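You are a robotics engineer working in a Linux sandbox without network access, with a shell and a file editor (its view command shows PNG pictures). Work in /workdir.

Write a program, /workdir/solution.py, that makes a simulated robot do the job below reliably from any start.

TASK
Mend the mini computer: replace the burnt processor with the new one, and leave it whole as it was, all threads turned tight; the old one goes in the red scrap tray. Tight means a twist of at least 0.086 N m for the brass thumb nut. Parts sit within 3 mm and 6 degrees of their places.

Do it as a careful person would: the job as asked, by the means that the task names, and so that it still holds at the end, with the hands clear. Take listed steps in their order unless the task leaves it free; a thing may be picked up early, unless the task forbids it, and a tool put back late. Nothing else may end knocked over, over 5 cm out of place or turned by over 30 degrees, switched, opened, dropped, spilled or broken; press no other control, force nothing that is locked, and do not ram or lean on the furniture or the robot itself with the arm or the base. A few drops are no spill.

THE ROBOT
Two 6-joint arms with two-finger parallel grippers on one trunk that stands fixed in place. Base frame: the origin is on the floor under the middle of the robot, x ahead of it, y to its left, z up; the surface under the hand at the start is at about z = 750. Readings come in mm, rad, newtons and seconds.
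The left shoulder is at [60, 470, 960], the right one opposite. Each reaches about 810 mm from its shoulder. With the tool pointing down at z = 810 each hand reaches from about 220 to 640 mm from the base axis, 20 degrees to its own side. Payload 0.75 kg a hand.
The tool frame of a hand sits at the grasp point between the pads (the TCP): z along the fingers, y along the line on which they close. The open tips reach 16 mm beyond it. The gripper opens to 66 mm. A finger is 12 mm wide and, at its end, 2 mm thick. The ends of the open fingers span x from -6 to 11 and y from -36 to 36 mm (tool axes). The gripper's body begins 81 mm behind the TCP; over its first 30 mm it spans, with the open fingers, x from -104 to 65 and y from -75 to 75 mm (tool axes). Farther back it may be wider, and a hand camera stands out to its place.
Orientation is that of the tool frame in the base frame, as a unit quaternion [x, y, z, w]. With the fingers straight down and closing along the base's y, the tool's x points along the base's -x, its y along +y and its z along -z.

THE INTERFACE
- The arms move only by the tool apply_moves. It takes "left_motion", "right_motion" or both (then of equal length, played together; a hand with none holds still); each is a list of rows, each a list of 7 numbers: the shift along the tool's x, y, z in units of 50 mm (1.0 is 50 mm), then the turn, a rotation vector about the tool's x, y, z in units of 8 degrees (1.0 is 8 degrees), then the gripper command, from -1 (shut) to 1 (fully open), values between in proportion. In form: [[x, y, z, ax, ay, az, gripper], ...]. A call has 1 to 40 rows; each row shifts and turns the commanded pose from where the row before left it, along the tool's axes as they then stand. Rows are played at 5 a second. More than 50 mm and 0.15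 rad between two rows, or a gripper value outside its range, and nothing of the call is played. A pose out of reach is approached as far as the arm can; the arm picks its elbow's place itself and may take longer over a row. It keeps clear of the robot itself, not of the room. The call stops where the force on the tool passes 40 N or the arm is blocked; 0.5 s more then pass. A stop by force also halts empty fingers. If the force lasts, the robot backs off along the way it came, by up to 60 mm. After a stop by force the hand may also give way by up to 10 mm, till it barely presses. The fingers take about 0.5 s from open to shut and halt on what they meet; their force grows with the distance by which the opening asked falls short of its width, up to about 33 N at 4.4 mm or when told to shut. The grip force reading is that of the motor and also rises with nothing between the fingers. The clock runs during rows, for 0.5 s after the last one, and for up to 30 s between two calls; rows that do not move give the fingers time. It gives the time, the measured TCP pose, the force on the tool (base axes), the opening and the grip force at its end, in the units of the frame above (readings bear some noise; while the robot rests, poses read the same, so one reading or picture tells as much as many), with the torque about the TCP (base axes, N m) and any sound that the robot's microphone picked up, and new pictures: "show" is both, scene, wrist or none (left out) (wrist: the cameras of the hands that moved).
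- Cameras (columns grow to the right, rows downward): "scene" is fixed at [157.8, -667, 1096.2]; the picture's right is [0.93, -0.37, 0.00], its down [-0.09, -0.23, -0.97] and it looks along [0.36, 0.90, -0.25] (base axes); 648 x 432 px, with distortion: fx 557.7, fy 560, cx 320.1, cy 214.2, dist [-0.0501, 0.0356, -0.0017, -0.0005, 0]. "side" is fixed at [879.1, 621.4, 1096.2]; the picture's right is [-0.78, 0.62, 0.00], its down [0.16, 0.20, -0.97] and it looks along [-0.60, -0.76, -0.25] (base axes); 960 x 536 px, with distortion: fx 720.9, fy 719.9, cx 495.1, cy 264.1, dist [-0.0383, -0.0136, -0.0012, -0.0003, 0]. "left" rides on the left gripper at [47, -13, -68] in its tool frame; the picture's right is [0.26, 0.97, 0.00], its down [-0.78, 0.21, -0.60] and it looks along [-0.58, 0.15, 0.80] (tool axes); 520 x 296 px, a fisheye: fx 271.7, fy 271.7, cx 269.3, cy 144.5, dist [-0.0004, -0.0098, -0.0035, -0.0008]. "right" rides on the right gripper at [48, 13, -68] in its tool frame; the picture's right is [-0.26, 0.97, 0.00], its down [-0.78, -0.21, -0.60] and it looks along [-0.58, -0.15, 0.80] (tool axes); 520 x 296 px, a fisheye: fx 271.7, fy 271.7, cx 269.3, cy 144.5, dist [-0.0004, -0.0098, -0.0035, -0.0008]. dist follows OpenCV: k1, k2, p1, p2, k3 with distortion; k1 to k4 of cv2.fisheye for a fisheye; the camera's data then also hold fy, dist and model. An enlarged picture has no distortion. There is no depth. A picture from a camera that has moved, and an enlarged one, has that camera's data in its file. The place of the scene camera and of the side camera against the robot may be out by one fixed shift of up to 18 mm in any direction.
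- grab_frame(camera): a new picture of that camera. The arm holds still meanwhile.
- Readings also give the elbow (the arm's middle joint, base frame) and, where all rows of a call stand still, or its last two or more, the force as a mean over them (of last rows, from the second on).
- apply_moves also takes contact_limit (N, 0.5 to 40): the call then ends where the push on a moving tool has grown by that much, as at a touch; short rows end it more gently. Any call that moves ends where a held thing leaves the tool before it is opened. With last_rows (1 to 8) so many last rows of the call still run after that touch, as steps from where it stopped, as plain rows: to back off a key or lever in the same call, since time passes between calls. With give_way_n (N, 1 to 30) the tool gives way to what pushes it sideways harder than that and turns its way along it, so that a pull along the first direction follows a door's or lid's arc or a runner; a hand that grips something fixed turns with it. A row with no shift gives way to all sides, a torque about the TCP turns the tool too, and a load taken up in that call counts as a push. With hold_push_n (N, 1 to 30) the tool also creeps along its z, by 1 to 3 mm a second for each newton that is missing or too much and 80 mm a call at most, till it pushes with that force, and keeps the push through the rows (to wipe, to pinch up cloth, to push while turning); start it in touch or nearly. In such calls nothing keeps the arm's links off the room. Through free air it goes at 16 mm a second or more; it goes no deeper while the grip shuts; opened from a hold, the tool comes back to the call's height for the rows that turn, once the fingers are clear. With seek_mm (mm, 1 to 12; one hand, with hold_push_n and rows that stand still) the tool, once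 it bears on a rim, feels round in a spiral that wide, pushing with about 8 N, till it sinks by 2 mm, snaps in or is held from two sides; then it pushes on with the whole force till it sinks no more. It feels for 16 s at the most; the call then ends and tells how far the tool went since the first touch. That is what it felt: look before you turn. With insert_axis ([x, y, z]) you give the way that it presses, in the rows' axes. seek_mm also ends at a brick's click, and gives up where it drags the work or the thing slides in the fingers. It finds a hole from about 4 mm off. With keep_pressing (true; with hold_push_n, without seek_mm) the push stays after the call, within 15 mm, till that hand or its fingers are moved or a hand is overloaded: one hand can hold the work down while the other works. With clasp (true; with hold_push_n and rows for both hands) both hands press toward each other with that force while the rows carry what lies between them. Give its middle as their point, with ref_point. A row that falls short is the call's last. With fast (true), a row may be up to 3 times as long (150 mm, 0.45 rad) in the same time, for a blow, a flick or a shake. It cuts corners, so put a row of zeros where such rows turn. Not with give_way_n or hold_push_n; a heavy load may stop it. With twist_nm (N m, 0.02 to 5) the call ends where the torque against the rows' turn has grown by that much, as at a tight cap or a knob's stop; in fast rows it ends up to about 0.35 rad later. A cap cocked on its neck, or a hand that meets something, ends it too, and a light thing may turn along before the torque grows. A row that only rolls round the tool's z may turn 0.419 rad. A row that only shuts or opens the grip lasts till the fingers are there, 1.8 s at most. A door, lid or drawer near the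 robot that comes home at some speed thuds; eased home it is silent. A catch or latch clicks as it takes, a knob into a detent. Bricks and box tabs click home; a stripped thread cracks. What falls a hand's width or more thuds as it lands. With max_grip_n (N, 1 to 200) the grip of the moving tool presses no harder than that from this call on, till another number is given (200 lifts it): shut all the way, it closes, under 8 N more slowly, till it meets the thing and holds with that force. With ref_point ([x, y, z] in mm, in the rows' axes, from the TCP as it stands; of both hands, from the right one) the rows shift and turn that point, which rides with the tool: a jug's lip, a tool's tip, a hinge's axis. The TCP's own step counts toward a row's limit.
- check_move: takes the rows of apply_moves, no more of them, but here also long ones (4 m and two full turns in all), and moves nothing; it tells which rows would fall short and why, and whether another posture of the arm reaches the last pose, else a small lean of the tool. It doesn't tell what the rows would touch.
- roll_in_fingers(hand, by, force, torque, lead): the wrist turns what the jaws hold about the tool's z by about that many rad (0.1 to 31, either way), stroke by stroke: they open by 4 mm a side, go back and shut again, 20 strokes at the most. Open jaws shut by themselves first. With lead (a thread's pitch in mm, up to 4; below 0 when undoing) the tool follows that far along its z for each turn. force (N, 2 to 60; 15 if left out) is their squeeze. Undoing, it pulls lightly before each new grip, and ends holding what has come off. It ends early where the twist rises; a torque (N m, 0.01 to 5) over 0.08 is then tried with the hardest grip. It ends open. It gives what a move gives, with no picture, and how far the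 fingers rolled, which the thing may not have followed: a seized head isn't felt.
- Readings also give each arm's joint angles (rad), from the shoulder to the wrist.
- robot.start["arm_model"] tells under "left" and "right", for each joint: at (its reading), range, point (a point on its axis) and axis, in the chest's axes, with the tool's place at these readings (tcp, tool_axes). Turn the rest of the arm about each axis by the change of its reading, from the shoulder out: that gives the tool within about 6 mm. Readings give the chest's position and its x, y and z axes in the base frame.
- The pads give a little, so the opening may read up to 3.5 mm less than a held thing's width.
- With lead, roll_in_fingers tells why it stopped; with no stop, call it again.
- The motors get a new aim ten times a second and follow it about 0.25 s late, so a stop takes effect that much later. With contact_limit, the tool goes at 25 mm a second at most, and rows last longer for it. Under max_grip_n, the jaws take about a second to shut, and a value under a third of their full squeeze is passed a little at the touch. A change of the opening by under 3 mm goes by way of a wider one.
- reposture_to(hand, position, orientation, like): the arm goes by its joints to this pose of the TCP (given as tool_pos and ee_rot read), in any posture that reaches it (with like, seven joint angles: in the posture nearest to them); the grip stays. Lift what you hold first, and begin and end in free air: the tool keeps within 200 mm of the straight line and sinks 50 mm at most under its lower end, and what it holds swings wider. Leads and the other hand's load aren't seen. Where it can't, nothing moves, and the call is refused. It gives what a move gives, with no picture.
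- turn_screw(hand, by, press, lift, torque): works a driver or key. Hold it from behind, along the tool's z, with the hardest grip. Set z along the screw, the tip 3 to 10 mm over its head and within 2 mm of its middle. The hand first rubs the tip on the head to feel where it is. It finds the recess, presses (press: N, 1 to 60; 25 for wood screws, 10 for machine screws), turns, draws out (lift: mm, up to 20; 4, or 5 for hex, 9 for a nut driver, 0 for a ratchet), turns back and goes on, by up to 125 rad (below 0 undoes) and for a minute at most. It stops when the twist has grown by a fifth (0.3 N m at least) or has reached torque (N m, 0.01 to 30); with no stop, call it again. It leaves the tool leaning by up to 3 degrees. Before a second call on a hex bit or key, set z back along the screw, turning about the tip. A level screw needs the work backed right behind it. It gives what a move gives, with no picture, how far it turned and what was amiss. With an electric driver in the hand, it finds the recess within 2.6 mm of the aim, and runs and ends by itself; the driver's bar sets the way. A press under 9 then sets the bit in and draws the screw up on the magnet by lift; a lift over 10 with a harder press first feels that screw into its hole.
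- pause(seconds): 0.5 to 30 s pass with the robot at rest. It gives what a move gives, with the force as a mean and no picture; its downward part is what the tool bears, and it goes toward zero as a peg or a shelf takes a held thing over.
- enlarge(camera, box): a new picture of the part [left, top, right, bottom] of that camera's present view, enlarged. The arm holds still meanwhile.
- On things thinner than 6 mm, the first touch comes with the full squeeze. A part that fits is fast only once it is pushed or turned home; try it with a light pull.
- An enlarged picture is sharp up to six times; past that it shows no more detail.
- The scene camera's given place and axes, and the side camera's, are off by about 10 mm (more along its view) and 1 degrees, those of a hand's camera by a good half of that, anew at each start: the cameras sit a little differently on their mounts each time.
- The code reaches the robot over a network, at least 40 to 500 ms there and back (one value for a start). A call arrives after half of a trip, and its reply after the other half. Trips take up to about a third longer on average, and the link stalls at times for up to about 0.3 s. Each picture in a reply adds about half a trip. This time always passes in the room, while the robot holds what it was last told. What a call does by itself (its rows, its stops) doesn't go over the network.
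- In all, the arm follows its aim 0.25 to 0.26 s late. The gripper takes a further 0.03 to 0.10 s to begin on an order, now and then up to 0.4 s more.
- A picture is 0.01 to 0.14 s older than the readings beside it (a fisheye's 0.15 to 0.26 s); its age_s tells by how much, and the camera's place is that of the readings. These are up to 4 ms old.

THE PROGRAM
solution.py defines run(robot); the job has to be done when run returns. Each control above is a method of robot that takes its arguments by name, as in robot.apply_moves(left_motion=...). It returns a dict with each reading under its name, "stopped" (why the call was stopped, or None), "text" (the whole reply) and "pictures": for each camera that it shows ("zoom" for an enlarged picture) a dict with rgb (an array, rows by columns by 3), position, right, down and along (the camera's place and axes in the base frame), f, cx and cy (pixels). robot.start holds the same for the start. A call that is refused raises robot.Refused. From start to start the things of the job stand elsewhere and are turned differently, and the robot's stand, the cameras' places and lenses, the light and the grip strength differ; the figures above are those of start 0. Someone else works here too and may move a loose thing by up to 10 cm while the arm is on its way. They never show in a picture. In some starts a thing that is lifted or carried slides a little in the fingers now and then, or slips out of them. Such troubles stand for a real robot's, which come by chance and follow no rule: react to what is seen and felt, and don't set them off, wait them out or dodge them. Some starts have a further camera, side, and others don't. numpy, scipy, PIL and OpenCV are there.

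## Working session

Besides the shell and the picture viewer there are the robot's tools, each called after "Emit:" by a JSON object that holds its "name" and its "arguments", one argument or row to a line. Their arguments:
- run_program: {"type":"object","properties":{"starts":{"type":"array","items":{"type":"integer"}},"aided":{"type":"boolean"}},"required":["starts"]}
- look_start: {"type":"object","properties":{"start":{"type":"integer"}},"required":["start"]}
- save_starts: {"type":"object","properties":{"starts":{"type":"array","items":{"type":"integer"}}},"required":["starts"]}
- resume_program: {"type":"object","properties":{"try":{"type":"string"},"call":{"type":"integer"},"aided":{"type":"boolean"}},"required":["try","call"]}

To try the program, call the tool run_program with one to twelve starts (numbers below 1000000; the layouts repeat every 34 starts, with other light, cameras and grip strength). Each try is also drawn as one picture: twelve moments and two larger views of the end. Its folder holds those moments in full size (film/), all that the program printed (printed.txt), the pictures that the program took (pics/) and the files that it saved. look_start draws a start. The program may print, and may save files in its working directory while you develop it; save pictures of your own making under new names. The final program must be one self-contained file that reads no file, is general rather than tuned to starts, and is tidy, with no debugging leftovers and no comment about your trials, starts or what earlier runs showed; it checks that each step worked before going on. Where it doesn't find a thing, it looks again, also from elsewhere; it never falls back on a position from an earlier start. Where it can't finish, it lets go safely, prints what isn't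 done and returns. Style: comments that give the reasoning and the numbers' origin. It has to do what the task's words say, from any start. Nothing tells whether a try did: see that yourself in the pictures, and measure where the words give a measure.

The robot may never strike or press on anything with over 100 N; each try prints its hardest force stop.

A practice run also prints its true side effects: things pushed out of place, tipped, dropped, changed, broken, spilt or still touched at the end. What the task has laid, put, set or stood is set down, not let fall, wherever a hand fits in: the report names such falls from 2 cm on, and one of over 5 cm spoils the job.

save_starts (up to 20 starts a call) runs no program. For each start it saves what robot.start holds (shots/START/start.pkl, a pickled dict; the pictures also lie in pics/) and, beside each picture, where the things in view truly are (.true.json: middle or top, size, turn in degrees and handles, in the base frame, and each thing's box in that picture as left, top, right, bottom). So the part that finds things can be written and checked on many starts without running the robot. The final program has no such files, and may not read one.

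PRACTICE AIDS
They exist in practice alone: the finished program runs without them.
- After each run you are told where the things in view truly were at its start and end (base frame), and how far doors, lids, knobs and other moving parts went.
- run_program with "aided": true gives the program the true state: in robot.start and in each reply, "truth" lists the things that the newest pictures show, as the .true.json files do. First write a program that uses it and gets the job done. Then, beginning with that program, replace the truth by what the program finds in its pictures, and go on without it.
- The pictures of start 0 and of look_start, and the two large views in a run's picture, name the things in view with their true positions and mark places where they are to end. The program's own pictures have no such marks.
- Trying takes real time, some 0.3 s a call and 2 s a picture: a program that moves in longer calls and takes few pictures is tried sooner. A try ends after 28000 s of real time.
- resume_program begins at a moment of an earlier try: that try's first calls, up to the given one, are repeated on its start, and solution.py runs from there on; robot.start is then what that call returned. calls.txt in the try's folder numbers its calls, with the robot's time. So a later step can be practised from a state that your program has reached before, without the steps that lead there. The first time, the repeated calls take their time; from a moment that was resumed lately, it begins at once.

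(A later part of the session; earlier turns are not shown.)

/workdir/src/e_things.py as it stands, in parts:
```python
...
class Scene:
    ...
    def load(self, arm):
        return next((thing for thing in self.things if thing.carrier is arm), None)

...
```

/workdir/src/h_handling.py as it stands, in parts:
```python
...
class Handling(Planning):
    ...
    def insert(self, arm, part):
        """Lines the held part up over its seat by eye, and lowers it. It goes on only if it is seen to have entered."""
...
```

```bash
cd /workdir
grep -n "scrap\|TRUE red" runs/029_start45/log.txt | tail -5; tail -32 runs/029_start45/log.txt | cut -c1-170; python - <<'E'
import sys; sys.path.insert(0,'/workdir/dev')
import pickle,glob
for f in sorted(glob.glob('/workdir/runs/029_start45/*_v.pkl'))[-7:]:
    d=pickle.load(open(f,'rb')); print(f[-9:],[t['centre'] for t in d['truth'] if t['name']=='red scrap tray' and 'centre' in t])
E
```

```text
38:   21 fit scrap tray 0.84/358  [-1.7  3.6 -0.7] [ 0.2 -0.6  0.1]  0.3s
954:> 684 t1119 attempt scrap burnt processor
955: > 684 t1119 scrap burnt processor
1010:  727 fit scrap tray 0.75/200  [ 1.4 -4.8  2.3] [-0.1  0.2  0.4]  0.1s
1014:  729 fit scrap tray 0.74/153  [-0.8 -0.6 -0. ] [ 0.4  0.4 -0.5]  0.5s
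   offsets [ 0.51  0.19 -0.14 -0.4  -0.35  7.23] [437.   57.4 749.5]@-77
  > 714 t1177 take R burnt processor
   715 move [366.2 -88.2 791.4]@88 err [-0.5 -1.2 -1.7] [0.1 0.1 0.1] F [1.3, 1.2, 4.3]
   716 fit burnt processor 0.85/248  [-0.3  1.8  0.5] [ 0.1  0.7 -0.3]  0.2s
   717 move [368.  -88.  773.9]@88 err [2.8 4.  4.7] [ 0.4 -0.6  0.1] F [-7.3, -7.0, 4.0]
   718 move [368.  -88.  773.9]@88 err [ 0.7  1.6 -0.5] [ 0.2  0.  -0.2] F [1.3, 1.7, 2.9]
   719 move [368.  -88.  773.9]@88 err [1.8 0.2 3.2] [ 0.2 -0.5  0.3] F [8.8, 12.1, -5.7]
   720 move [368.  -88.  773.9]@88 err [-0.5 -0.9 -1.2] [-0.2  0.2 -0.2] F [-7.9, -9.5, 3.0]
   721 fit burnt processor 0.84/248  [0.  0.2 0.3] [0.  0.5 0. ]  0.3s
   722 move [368.3 -88.  763.3]@88 err [0.2 0.2 2.1] [ 0.2  0.  -0.2] F [-5.3, -6.5, 4.9]
   723 grip 0 -> 36.2 32.8 moved [1.6 1.8 0.7]
   724 move [370.1 -86.  778.1]@88 err [0.5 0.7 0.3] [-0.2  0.2  0.2] F [1.5, 2.2, -7.1] gap 36.2
   725 fit burnt processor 0.80/212  [-1.4  0.2  0. ] [ 0.1 -0.4  0.1] hand [ -3.6  -0.2 -16.2] [  -1.1   -0.1 -179.9] 0.2s
  TRUE burnt processor [371. -90. 764.] -> [ 479. -215.  854.] -150.0 1
  726 move [ 482.5 -210.4  868.7]@30 err [ 0.7 -0.4 -0.6] [ 0.3  0.1 -0.1] F [1.5, 0.8, -7.2] gap 36.2
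  727 fit burnt processor 0.88/211  [0.6 0.  0.9] [-0.1  0.5  0.1] hand [ -4.2  -0.  -15.4] [  -0.4    0.2 -179.9] 0.2s
  727 fit scrap tray 0.75/200  [ 1.4 -4.8  2.3] [-0.1  0.2  0.4]  0.1s
  TRUE burnt processor [ 479. -215.  854.] -> [ 515. -209.  786.] -150.0 1
  728 move [ 518.6 -205.   800.9]@30 err [ 0.7 -0.2 -1.6] [0.2 0.2 0.3] F [-5.6, -2.9, 3.5] gap 36.2
  729 fit burnt processor 0.88/212  [-0.  0.  0.] [-0.1 -0.1  0.2] hand [ -4.2  -0.  -15.4] [  -0.5    0.2 -179.8] 0.2s
  729 fit scrap tray 0.74/153  [-0.8 -0.6 -0. ] [ 0.4  0.4 -0.5]  0.5s
  730 move [ 519.2 -205.8  775.4]@30 err [1.3 1.2 4.3] [ 0.3 -0.  -0. ] F [1.8, 0.7, 3.8] gap 36.2
  731 move [ 519.2 -205.8  767.9]@30 err [0.1 0.4 2. ] [-0.  -0.1 -0.3] F [-1.8, -0.9, 5.6] gap 36.2
  > 731 t1205 let_go R burnt processor None
   732 grip 48 -> 48.3 0.0 moved [0. 0. 0.]
   733 move [ 519.3 -205.5  789.3]@30 err [-2.4 -1.4 -2. ] [-0.4  0.7 -0.1] F [1.8, 1.3, -7.8]
   734 fit burnt processor 0.90/246  [ 0.4 -5.4  0.1] [-0.3  0.1 -0.3]  0.3s
< attempt True
> 734 t1208 attempt stand_clear tries=3
 > 735 t1210 withdraw R
  736 move [ 340.  -423.  1019.5]@-0 err [-1.   0.8  1.6] [ 0.7 -0.8 -0.1] F [9.8, 1.6, 1.2]
< attempt True
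714_v.pkl [[515.0, -210.0, 761.0]]
716_v.pkl [[515.0, -210.0, 761.0]]
721_v.pkl [[515.0, -210.0, 761.0]]
725_v.pkl [[515.0, -210.0, 761.0]]
727_v.pkl [[515.0, -210.0, 761.0]]
729_v.pkl [[515.0, -210.0, 761.0]]
734_v.pkl [[512.0, -205.0, 761.0]]
```

```bash
cd /workdir; ls; wc -l src/*.py dev/*.py; cat solution.py | head -50
```

```text
dev
pics
runs
shots
solution.py
src
start0
   318 src/a_geometry.py
   204 src/b_fit.py
   175 src/c_models.py
   266 src/d_arm.py
   187 src/e_things.py
   195 src/f_looking.py
   114 src/g_planning.py
   235 src/h_handling.py
   248 src/i_job.py
     3 dev/build.py
    68 dev/dry.py
     3 dev/ed.py
    43 dev/geomfit.py
    78 dev/lib.py
    20 dev/m0.py
    14 dev/mont.py
    18 dev/plot.py
    15 dev/reach.py
    29 dev/top.py
    29 dev/v.py
   164 dev/x.py
  2426 total
import sys; sys.path.insert(0,'/workdir/dev')
from x import *
def run(robot):
    SAVE['pickles']=False
    J=drive(robot,0,3); R=J.robot; a=J.left; D=[]; ang={}
    def true(nut):
        c=[t for t in R.truth if t['name']=='opened mini computer'][0]
        n=[t for t in R.truth if 'nut' in t['name']]
        n=min(n,key=lambda t:np.hypot(*(np.array(t['centre'][:2])-nut.T[:2,3])))
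        y=(c['yaw']-n['yaw'])*DEG; k=J.nuts.index(nut); ang[k]=ang.get(k,0)+wrap(y-ang.get(k,0))
        b=[t for t in R.truth if 'bar' in t['name']]
        return k,ang[k],n['foot_top_z'],b and b[0]['tilt']
    def rec(tag,nut):
        m=[a.resistance]
        a.run([a.row()]); m.append(a.resistance)
        D.append((tag,*true(nut),a.rolled,np.mean(m),a.gap)); log('REC',D[-1]); pickle.dump(D,open('D.pkl','wb'))
        return np.mean(m)
    def turn_to(tag,nut,goal,step,limit=9):
        J.around_nut(a,nut); k,now,*_=true(nut); s=np.sign(goal-now); hits=0
        for stroke in range(3):
            J.grip_nut(a,nut,-2.7*s)
            while s*a.rolled<2.6 and s*(goal-ang[k])>0.1 and hits<2:
                a.roll(a.rolled+s*min(step,abs(goal-ang[k]),2.75-s*a.rolled),step/2); hits+=rec(tag,nut)>limit
            a.grip(28)
            if hits>=2 or s*(goal-ang[k])<=0.1: break
        a.move(raised(a.T,22)); J.check(a,nut)
    n0,n1=J.nuts
    turn_to('loosen0',n0,-9,.8); turn_to('loosen1',n1,-9,.8)
    turn_to('first0',n0,9,.4,.24); turn_to('second1',n1,9,.4,.24)
    turn_to('back0',n0,-1,.4); turn_to('again1',n1,1.0,.3,.24)
    turn_to('even0',n0,5,.25,.24); turn_to('even1',n1,5,.25,.24); turn_to('last0',n0,5,.25,.24)
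```

```bash
cd /workdir; cat src/a_geometry.py src/b_fit.py
```

```text
import copy

import cv2
import numpy as np
from scipy import ndimage
from scipy.optimize import least_squares
from scipy.spatial import ConvexHull
from scipy.spatial.transform import Rotation


# ----------------------------------------------------------------------------
# Poses: 4 x 4 matrices, millimetres
# ----------------------------------------------------------------------------

def pose(position=(0, 0, 0), rotation=None):
    T = np.eye(4)
    T[:3, 3] = position
    if rotation is not None:
        T[:3, :3] = rotation
    return T


def turn(rotvec):
    return Rotation.from_rotvec(rotvec).as_matrix()


def turn_of(R):
    return Rotation.from_matrix(R[:3, :3]).as_rotvec()


def flat(x, y, z, yaw=0.0):
    """The pose of a thing that lies level."""
    return pose((x, y, z), turn((0, 0, yaw)))


def inv(T):
    return pose(-T[:3, :3].T @ T[:3, 3], T[:3, :3].T)


def apply(T, points):
    return np.asarray(points, float) @ T[:3, :3].T + T[:3, 3]


def nudge(T, step):
    """T shifted by step[:3] and turned by step[3:], both in its own axes."""
    return T @ pose(step[:3], turn(step[3:]))


def gap_between(A, B):
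    """The step with which nudge() takes A to B."""
    D = inv(A) @ B
    return np.r_[D[:3, 3], turn_of(D)]


def yaw_of(T):
    return float(np.arctan2(T[1, 0] - T[0, 1], T[0, 0] + T[1, 1]))


def place_of(T):
    return (*T[:2, 3], yaw_of(T))


def level(T):
    return flat(*T[:3, 3], yaw_of(T))


def tilt_of(T):
    return float(np.arccos(np.clip(T[2, 2], -1, 1)))


def wrap(angle, period=2 * np.pi):
    return (angle + period / 2) % period - period / 2


def unit(v):
    return v / np.maximum(np.linalg.norm(v, axis=-1, keepdims=True), 1e-9)


DEG = np.pi / 180


# ----------------------------------------------------------------------------
# Pictures
# ----------------------------------------------------------------------------

FAINT_EDGE = 3.0        # slope of tone per pixel; the cameras' grain alone gives about 1

# Ranges of log(red / green), log(blue / green) and log(green / its median), read off the things' pictures.
ANY = (-9, 9)
TINTS = {"wood": ((-0.03, 0.48), (-0.62, -0.13), ANY),
         "green": ((-9, -0.12), (-9, 0.0), ANY),
         "blue": ((-9, -0.12), (0.2, 9), ANY),
         "red": ((0.6, 9), (-0.35, 0.35), ANY),
         "yellow": ((-0.15, 0.5), (-9, -0.5), ANY),
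         "grey": ((-0.1, 0.1), (-0.14, 0.17), ANY),
         "pale": ((-0.1, 0.1), (-0.16, 0.12), (0.25, 9)),
         "dark": ((-0.2, 0.16), (-0.17, 0.3), (-9, -0.2))}


class Picture:
    """A picture with its lens. All points are given in the camera's own axes."""

    def __init__(self, data, cast=np.zeros(2)):
        self.rgb, self.cast = np.ascontiguousarray(data["rgb"]), cast
        self.height, self.width = self.rgb.shape[:2]
        self.f = np.array([data["f"], data.get("fy", data["f"])], float)
        self.centre = np.array([data["cx"], data["cy"]], float)
        self.model, self.dist = data.get("model"), data.get("dist")
        axes = np.array([data["right"], data["down"], data["along"]], float).T
        self.told_pose = pose(data["position"], Rotation.from_matrix(axes).as_matrix())
        self.tone = cv2.GaussianBlur(self.rgb.astype(np.float32), (0, 0), 0.7)
        self.maps = {}

    def project(self, v):
        r, z = np.hypot(v[..., 0], v[..., 1]), v[..., 2]
        k = self.dist
        if self.model == "fisheye":
            angle = np.arctan2(r, z)
            a2 = angle ** 2
            radius = angle * (1 + a2 * (k[0] + a2 * (k[1] + a2 * (k[2] + a2 * k[3]))))
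            xy, seen = v[..., :2] * (radius / np.maximum(r, 1e-9))[..., None], angle < 1.05
        else:
            xy, seen = v[..., :2] / np.maximum(z, 1e-3)[..., None], z > 1
            if k is not None:
                x, y = xy[..., 0], xy[..., 1]
                r2 = x * x + y * y
                s = 1 + r2 * (k[0] + r2 * (k[1] + r2 * k[4]))
                xy = np.stack([x * s + 2 * k[2] * x * y + k[3] * (r2 + 2 * x * x),
                               y * s + 2 * k[3] * x * y + k[2] * (r2 + 2 * y * y)], -1)
                seen &= r2 < 1
        return np.where(seen[..., None], xy * self.f + self.centre, -1e4)

    def rays(self, pixels):
        """Unit rays through pixels: project() undone by iteration."""
        want = (np.asarray(pixels, float) - self.centre) / self.f
        xy = want.copy()
        for _ in range(8):
            if self.model == "fisheye":
                angle = np.linalg.norm(xy, axis=-1, keepdims=True)
                v = np.concatenate([xy * np.sinc(angle / np.pi), np.cos(angle)], -1)
            else:
                v = np.concatenate([xy, np.ones_like(xy[..., :1])], -1)
            got = self.project(v * 100)
            xy += np.where(got > -1e4, want - (got - self.centre) / self.f, 0)
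        return unit(v)

    def holds(self, pixels, margin=2):
        return np.all((pixels >= margin) & (pixels <= np.array([self.width, self.height]) - 1 - margin), -1)

    def sample(self, pixels, image=None):
        """Values at a two-dimensional array of pixel places."""
        pixels = pixels.astype(np.float32)
        return cv2.remap(self.tone if image is None else image, pixels[..., 0], pixels[..., 1],
                         cv2.INTER_LINEAR, borderMode=cv2.BORDER_REPLICATE)

    def shades(self):
        """The three logarithms that TINTS speaks of, without the camera's colour cast."""
        red, green, blue = np.moveaxis(np.log(self.tone + 6), -1, 0)
        return red - green - self.cast[0], blue - green - self.cast[1], green - np.median(green)

    def tint(self, name):
        """How well each pixel has that colour, from 0 to 1."""
        inside = [np.minimum(shade - low, high - shade) for shade, (low, high) in zip(self.shades(), TINTS[name])]
        return np.clip(0.5 + np.min(inside, 0) / 0.08, 0, 1).astype(np.float32)

    def edge_maps(self, blur):
        """For eight directions of the normal: how much each pixel stands out as being near such an edge."""
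        blur = round(blur * 2) / 2
        if blur not in self.maps:
            tone = cv2.GaussianBlur(16 * np.sqrt(self.tone + 4), (0, 0), max(0.5, blur / 5))
            gx, gy = (cv2.Sobel(tone, cv2.CV_32F, *d, scale=1 / 8) for d in ((1, 0), (0, 1)))
            xx, xy, yy = (cv2.GaussianBlur((a * b).sum(-1), (0, 0), 1.5) for a, b in ((gx, gx), (gx, gy), (gy, gy)))
            maps = []
            for a in np.arange(8) * np.pi / 4:
                energy = np.maximum((xx - yy) * np.cos(a) + 2 * xy * np.sin(a) - 0.6 * (xx + yy), 0).astype(np.float32)
                strong = cv2.GaussianBlur(energy / (energy + 1.6 * FAINT_EDGE ** 2), (0, 0), blur)
                maps.append(strong - cv2.GaussianBlur(strong, (0, 0), 3 * blur + 3))
            self.maps[blur] = np.array(maps)
        return self.maps[blur]


# ----------------------------------------------------------------------------
# Shapes: convex solids that hide things, and edges to look for
# ----------------------------------------------------------------------------

class Shape:
    """Edges come in strokes. A stroke has a tag, and a sense: 1 if it is lighter on its left (the inside of an
    outline, seen from above), -1 if darker, 0 if that depends on the light. Spots are points of known colour."""

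    def __init__(self, spacing=1.5):
        self.spacing = spacing
        self.solids, self.rods, self.spots = [], [], []
        self.points, self.tangents, self.strokes = np.zeros((0, 3)), np.zeros((0, 3)), np.zeros(0, int)
        self.tags, self.senses = [], []

    def _stroke(self, points, tangents, tag, sense):
        self.points = np.vstack([self.points, points])
        self.tangents = np.vstack([self.tangents, unit(tangents)])
        self.strokes = np.r_[self.strokes, np.full(len(points), len(self.tags))]
        self.tags.append(tag)
        self.senses.append(sense)

    def line(self, a, b, tag, sense=0):
        a, b = np.array(a, float), np.array(b, float)
        n = max(1, round(np.linalg.norm(b - a) / self.spacing))
        self._stroke(a + np.outer((np.arange(n) + 0.5) / n, b - a), np.tile(b - a, (n, 1)), tag, sense)

    def outline(self, corners, z, tag, sense=0):
        for a, b in zip(corners, np.roll(corners, -1, 0)):
            self.line((*a, z), (*b, z), tag, sense)

    def circle(self, x, y, z, radius, tag, sense=0):
        a = np.linspace(0, 2 * np.pi, max(12, round(2 * np.pi * radius / self.spacing)), endpoint=False)
        c, s = np.cos(a), np.sin(a)
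        self._stroke(np.c_[x + radius * c, y + radius * s, z + 0 * a], np.c_[-s, c, 0 * a], tag, sense)

    def paint(self, places, z, tint):
        self.spots.append((tint, np.c_[np.reshape(places, (-1, 2)), np.full(np.size(places) // 2, z)]))

    def solid(self, vertices):
        vertices = np.asarray(vertices, float)
        planes = np.unique(ConvexHull(vertices).equations.round(4), axis=0)
        middle = vertices.mean(0)
        self.solids.append((planes, middle, np.linalg.norm(vertices - middle, axis=1).max()))

    def prism(self, corners, z0, z1, top=None, foot=None, sense=0):
        """An upright prism; top and foot are the tags of those of its edges that are looked for."""
        self.solid([(*c, z) for c in corners for z in (z0, z1)])
        if top:
            self.outline(corners, z1, top, sense)
        if foot:
            self.outline(corners, z0, foot)

    def rod(self, x, y, radius, z0, z1, top=None, foot=None, sides=None, sense=0):
        """An upright cylinder. Where its sides' outline lies depends on the view."""
        self.prism(polygon(x, y, radius, 12), z0, z1)
        if top:
            self.circle(x, y, z1, radius, top, sense)
        if foot:
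            self.circle(x, y, z0, radius, foot)
        if sides:
            self.rods.append((x, y, radius, z0, z1, len(self.tags)))
            self.tags += [sides, sides]
            self.senses += [0, 0]

    def add(self, other, T, tags):
        """Takes in another shape that stands at T, with those of its edges that bear one of the tags."""
        for planes, middle, radius in other.solids:
            normals = planes[:, :3] @ T[:3, :3].T
            self.solids.append((np.c_[normals, planes[:, 3] - normals @ T[:3, 3]], apply(T, middle), radius))
        for stroke, (tag, sense) in enumerate(zip(other.tags, other.senses)):
            mine = other.strokes == stroke
            if tag in tags and mine.any():
                self._stroke(apply(T, other.points[mine]), other.tangents[mine] @ T[:3, :3].T, tag, sense)
        self.spots += [(tint, apply(T, points)) for tint, points in other.spots]

    def top_spots(self):
        """The spots that show from above."""
        shown = [(tint, points[~self.hides(np.array([0, 0, 2000.0]), points)]) for tint, points in self.spots]
        return [(tint, points) for tint, points in shown if len(points)]

    def edges(self, eye):
        """Points, tangents and stroke numbers of all edges, seen from the point eye."""
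        points, tangents, strokes = [self.points], [self.tangents], [self.strokes]
        for x, y, radius, z0, z1, stroke in self.rods:
            n = max(1, round((z1 - z0) / self.spacing))
            dx, dy = eye[0] - x, eye[1] - y
            if np.hypot(dx, dy) < 1.5 * radius:
                continue
            for k, side in enumerate((-1, 1)):
                a = np.arctan2(dy, dx) + side * np.arccos(radius / np.hypot(dx, dy))
                points.append(np.c_[np.full(n, x + radius * np.cos(a)), np.full(n, y + radius * np.sin(a)),
                                    z0 + (z1 - z0) * (np.arange(n) + 0.5) / n])
                tangents.append(np.tile([0.0, 0, 1], (n, 1)))
                strokes.append(np.full(n, stroke + k))
        return np.vstack(points), np.vstack(tangents), np.concatenate(strokes)

    def hides(self, eye, points, swell=-0.05):
        """Which points lie behind one of the solids, each made larger by swell."""
        hidden = np.zeros(len(points), bool)
        way = points - eye
        length = np.linalg.norm(way, axis=1)
        for planes, middle, radius in self.solids:
            along = way @ (middle - eye) / length
            near = ~hidden & (np.sum((middle - eye) ** 2) - along ** 2 < (radius + abs(swell)) ** 2)
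            if not near.any():
                continue
            rate = way[near] @ planes[:, :3].T
            room = swell - planes[:, 3] - planes[:, :3] @ eye
            rate[np.abs(rate) < 1e-9] = 1e-9
            t = room / rate
            enter = np.where(rate < 0, t, 0).max(1)
            hidden[near] = enter < np.where(rate >= 0, t, 1).min(1).clip(max=1)
        return hidden


def rectangle(x, y, length, width):
    return np.array([(x + a * length / 2, y + b * width / 2) for a, b in CORNERS])


def patch(x, y, length, width, pitch):
    """Points spread over a rectangle, its edges included."""
    xs, ys = (np.linspace(c - size / 2, c + size / 2, 1 + int(np.ceil(size / pitch))) for c, size in ((x, length), (y, width)))
    return np.array([(a, b) for a in xs for b in ys])


def border(length, width, pitch):
    """Points along the edge of a rectangle round the origin."""
    points = patch(0, 0, length, width, pitch)
    return points[np.any(np.abs(points) > np.array([length, width]) / 2 - 1e-6, 1)]


def polygon(x, y, radius, n, start=0.0):
    a = start + np.arange(n) * 2 * np.pi / n
    return np.c_[x + radius * np.cos(a), y + radius * np.sin(a)]


CORNERS = ((-1, -1), (1, -1), (1, 1), (-1, 1))


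# ----------------------------------------------------------------------------
# Fitting a shape's edges to pictures
# ----------------------------------------------------------------------------

def twist_matrix(T):
    """Takes a small step in the axes of T to the same step in the axes that T is given in."""
    R, p = T[:3, :3], T[:3, 3]
    return np.block([[R, np.cross(p, R.T).T], [np.zeros((3, 3)), R]])


def spread(shift, angle, frame=None):
    """The covariance of a step from its standard deviations (mm, degrees) in the axes of frame."""
    C = np.diag(np.r_[np.broadcast_to(shift, 3), np.broadcast_to(angle, 3) * DEG] ** 2)
    if frame is not None:
        C = twist_matrix(frame) @ C @ twist_matrix(frame).T
    return C


class View:
    """A picture, the camera's pose in some frame, and what may hide edges: (shape, pose, swell) in that frame."""

    def __init__(self, picture, camera, hiders=()):
        self.picture, self.camera, self.hiders = picture, camera, list(hiders)

    def edges(self, shape, T, tags=None):
        """The edge points in sight: strokes, points, pixels, normals and the pixels' rates with a step of T."""
        picture, eye = self.picture, self.camera[:3, 3]
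        to_camera = inv(self.camera) @ T
        points, tangents, strokes = shape.edges(apply(inv(T), eye))
        pixels = picture.project(apply(to_camera, points))
        keep = picture.holds(pixels, 4)
        if tags is not None:
            keep &= np.array([tag in tags for tag in shape.tags])[strokes]
        for other, where, swell in [(shape, T, -0.05)] + self.hiders:
            keep[keep] = ~other.hides(apply(inv(where), eye), apply(inv(where) @ T, points[keep]), swell)
        points, tangents, strokes, pixels = points[keep], tangents[keep], strokes[keep], pixels[keep]
        rate = np.stack([picture.project(apply(to_camera, points + 0.01 * axis)) - pixels
                         for axis in np.eye(3)], -1) * 100
        along = np.einsum("nij,nj->ni", rate, tangents)
        scale = np.linalg.norm(rate, axis=(1, 2)) / np.sqrt(2)
        rate = np.concatenate([rate, np.cross(points[:, None], rate)], -1)
        normals = unit(along)[:, ::-1] * (-1, 1)
        keep = np.linalg.norm(along, axis=1) > 0.2 * scale     # an edge seen end on shows no line
        return strokes[keep], points[keep], pixels[keep], normals[keep], rate[keep], scale[keep]

    def plan(self, image, x, y, z):
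        """The image as it falls on a level grid of points; NaN where these are out of sight."""
        points = np.stack([x, y, np.full_like(x, z)], -1)
        pixels = self.picture.project(apply(inv(self.camera), points))
        seen = self.picture.holds(pixels)
        for other, where, swell in self.hiders:
            seen[seen] = ~other.hides(apply(inv(where), self.camera[:3, 3]), apply(inv(where), points[seen]), swell + 1.5)
        return np.where(seen, self.picture.sample(pixels, image), np.nan).astype(np.float32)

    def peaks(self, pixels, normals, senses, reach):
        """Across each edge point: the offsets (px) of the steps in tone, and how sure each is (0 to 1)."""
        across = np.arange(-reach - 2, reach + 3, dtype=float)
        line = pixels[:, None] + across[:, None] * normals[:, None]
        along = (normals[:, ::-1] * (1, -1))[:, None]
        tone = sum(self.picture.sample(line + k * along) for k in (-3, -1.5, 0, 1.5, 3)) / 5
        change = (tone[:, 2:] - tone[:, :-2]) / 2
        slope = np.linalg.norm(change, axis=-1) * (change.sum(-1) * senses[:, None] <= 0)
        before, here, after = slope[:, :-2], slope[:, 1:-1], slope[:, 2:]
        peak = (here > before) & (here >= after) & self.picture.holds(line[:, 2:-2])
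        offsets = across[2:-2] + np.where(peak, (after - before) / np.maximum(4 * here - 2 * before - 2 * after, 1e-6), 0)
        # Between dark faces a smaller step counts: it is weighed as a step in the tone's square root.
        strength = here ** 2 * 64 / (tone[:, 2:-2].mean(-1) + 4)
        return offsets, peak * strength / (strength + FAINT_EDGE ** 2)


class Fit:
    """A fitted pose, its covariance (a step in its own axes), and the share of its edges that were found."""

    def __init__(self, T, covariance, found, tags):
        self.T, self.covariance, self.found, self.tags = T, covariance, found, tags
        self.count = len(found)
        self.score = float(found.mean()) if len(found) else 0.0

    def share(self, *tags):
        mine = np.isin(self.tags, tags)
        return float(self.found[mine].mean()) if mine.sum() >= 4 else 0.0


def refine(views, shape, T, prior, covariance, slack, tags=None):
    """Pulls the shape's edges onto the nearest edges in the views, from slack (mm) off at the most.

    Each point is drawn to a weighted mean of the steps in tone across it. The window narrows from
    round to round, so that single strong edges nearby don't catch the fit early.
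    """
    information = np.linalg.inv(covariance)
    windows = np.geomspace(max(slack, 0.3) / 1.5, 0.08, 4 + int(2 * np.log2(max(slack, 0.3) / 0.3)))
    for group in np.array_split(windows, max(2, len(windows) // 3)):
        parts = []
        for k, view in enumerate(views):
            strokes, _, pixels, normals, rate, scale = view.edges(shape, T, tags)
            if len(strokes):
                parts.append((strokes, np.einsum("ni,nij->nj", normals, rate), scale, pixels, normals, view))
        if not parts:
            return Fit(T, covariance, np.zeros(0), np.zeros(0, str))
        strokes, J, scale = (np.concatenate([part[i] for part in parts]) for i in range(3))
        reach = int(min(60, 3 + 2.5 * group[0] * np.median(scale)))
        steps = [view.peaks(pixels, normals, np.array(shape.senses)[own], reach) for own, _, _, pixels, normals, view in parts]
        offsets, sure = (np.concatenate(x) for x in zip(*steps))
        # The points of one edge share its errors of about 0.07 mm, so a long edge doesn't count without end.
        variance = 0.4 ** 2 + np.bincount(strokes)[strokes] * (0.07 * scale) ** 2
        drift, step = gap_between(prior, T), np.zeros(6)
        for window in np.repeat(group, 3):
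            width = np.maximum(window * scale, 0.8)[:, None]
            weight = sure * np.exp(-0.5 * ((offsets - (J @ step)[:, None]) / width) ** 2)
            total = weight.sum(1)
            aim = (weight * offsets).sum(1) / np.maximum(total, 1e-9)
            scatter = (weight * (offsets - aim[:, None]) ** 2).sum(1) / np.maximum(total, 1e-9)
            trust = total / (total + 0.3) / (variance + scatter)
            H = J.T @ (J * trust[:, None]) + information
            step = np.linalg.solve(H, J.T @ (trust * aim) - information @ drift)
        T = nudge(T, step)
    width = np.maximum(0.15 * scale, 0.9)[:, None]
    found = (sure * np.exp(-0.5 * ((offsets - (J @ step)[:, None]) / width) ** 2)).max(1)
    return Fit(T, np.linalg.inv(H), found, np.array(shape.tags)[strokes])


def screw(steps):
    """The poses that a constant screw motion by each step leads to: turns about far axes stay exact."""
    v, w = steps[:, :3], steps[:, 3:]
    angle = np.maximum(np.linalg.norm(w, axis=1, keepdims=True), 1e-4)
    wv = np.cross(w, v)
    return turn(w), v + (1 - np.cos(angle)) / angle ** 2 * wv + (angle - np.sin(angle)) / angle ** 3 * np.cross(w, wv)


def scan(view, shape, T, covariance, tags, budget, keep):
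    """The likeliest poses within 3 standard deviations of T, the grid's pitch (mm) and the uncertainty it leaves.

    The poses tried form a grid along those directions of the uncertainty that move the edges most.
    """
    _, points, pixels, normals, rate, scale = view.edges(shape, T, tags)
    if len(points) < 10:
        return [], 0.0, covariance
    few = slice(None, None, 1 + len(points) // 160)
    points, normals, rate, scale = points[few], normals[few], rate[few], np.median(scale)
    root = np.linalg.cholesky(covariance)
    _, effect, axes = np.linalg.svd(rate.reshape(-1, 6) @ root / np.sqrt(len(points)), full_matrices=False)
    axes = axes @ root.T
    pitch = 3.0
    while np.prod(2 * np.round(3 * effect / pitch) + 1) > budget:
        pitch *= 1.1
    counts = np.round(3 * effect / pitch).astype(int)
    grid = np.stack(np.meshgrid(*[np.arange(-n, n + 1) * pitch / e for n, e in zip(counts, effect)], indexing="ij"), -1)
    inside = np.linalg.norm(grid, axis=-1) < 3.7
    R, p = screw(grid[inside] @ axes)
    moved = apply(inv(view.camera) @ T, points @ R.transpose(0, 2, 1) + p[:, None]).astype(np.float32)
    pixels = view.picture.project(moved)
    seen = view.picture.holds(pixels, 0)
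    u, v = np.moveaxis(np.where(seen[..., None], pixels + 0.5, 0).astype(int), -1, 0)
    sectors = np.round(np.arctan2(normals[:, 1], normals[:, 0]) / (np.pi / 8)).astype(int) % 8
    scores, index = np.zeros(inside.shape), np.zeros(inside.shape, int)
    scores[inside] = (view.picture.edge_maps(0.5 * pitch)[sectors, v, u] * seen).mean(1)
    index[inside] = np.arange(len(p))
    tops = np.argwhere((scores == ndimage.maximum_filter(scores, 3)) & (scores > 0))
    tops = sorted(map(tuple, tops), key=lambda top: -scores[top])[:keep]
    left = axes.T @ np.diag(np.minimum(1, 0.6 * pitch / effect) ** 2) @ axes
    return [T @ pose(p[index[top]], R[index[top]]) for top in tops], pitch / scale, left


def locate(views, shape, T, covariance, tags=None, budget=20000):
    """The best fit of the shape near T, however many edges of other things lie between."""
    view = views[0]
    starts, pitch, left = scan(view, shape, T, covariance, tags, budget, 5)
    fits = [refine(views, shape, start, T, covariance, max(0.6, 1.2 * pitch), tags) for start in [T] + starts]
    if pitch > 1.5:
        # A coarse grid tells roughly where to look: a finer one goes round each of its best places.
        for start in starts:
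            nearer, fine, _ = scan(view, shape, start, left, tags, budget // 3, 2)
            fits += [refine(views, shape, near, T, covariance, max(0.6, 1.2 * fine), tags) for near in nearer]
    most = max(1, np.median([fit.count for fit in fits]))
    best = max(fits, key=lambda fit: fit.score * min(1, fit.count / most))
    return refine(views, shape, best.T, T, covariance, 0.6, tags)


def search(view, spots, base, centre, reach, size, period, least, keep=3):
    """The level poses at the height base, within reach of centre, at which the spots best meet their colours.

    The score is the geometric mean over the colours, so that each of them has to be there.
    """
    pitch = float(np.clip(size / 25, 2, 5))
    steps = np.arange(-reach, reach + pitch, pitch)
    x, y = np.meshgrid(centre[0] + steps, centre[1] + steps, indexing="ij")
    yaws = np.arange(0, period or 1e-9, 10 * DEG)
    scores = np.ones((len(yaws), *x.shape), np.float32)
    for tint, points in spots:
        layer = np.nan_to_num(view.plan(view.picture.tint(tint), x, y, base + points[0, 2]), nan=0.15)
        for k, yaw in enumerate(yaws):
            cells = np.round((points @ turn((0, 0, -yaw)))[:, :2] / pitch).astype(int)
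            middle = np.abs(cells).max()
            kernel = np.zeros((2 * middle + 1,) * 2, np.float32)
            np.add.at(kernel, tuple((cells + middle).T), 1 / len(cells))
            scores[k] *= cv2.filter2D(layer, -1, kernel, borderType=cv2.BORDER_CONSTANT) + 0.01
    best, turned, found = scores.max(0) ** (1 / len(spots)), scores.argmax(0), []
    while len(found) < keep and best.max() > least:
        cell = np.unravel_index(best.argmax(), best.shape)
        found.append((flat(x[cell], y[cell], base, yaws[turned[cell]]), float(best[cell])))
        best[np.hypot(x - x[cell], y - y[cell]) < size / 2] = 0
    return found
```

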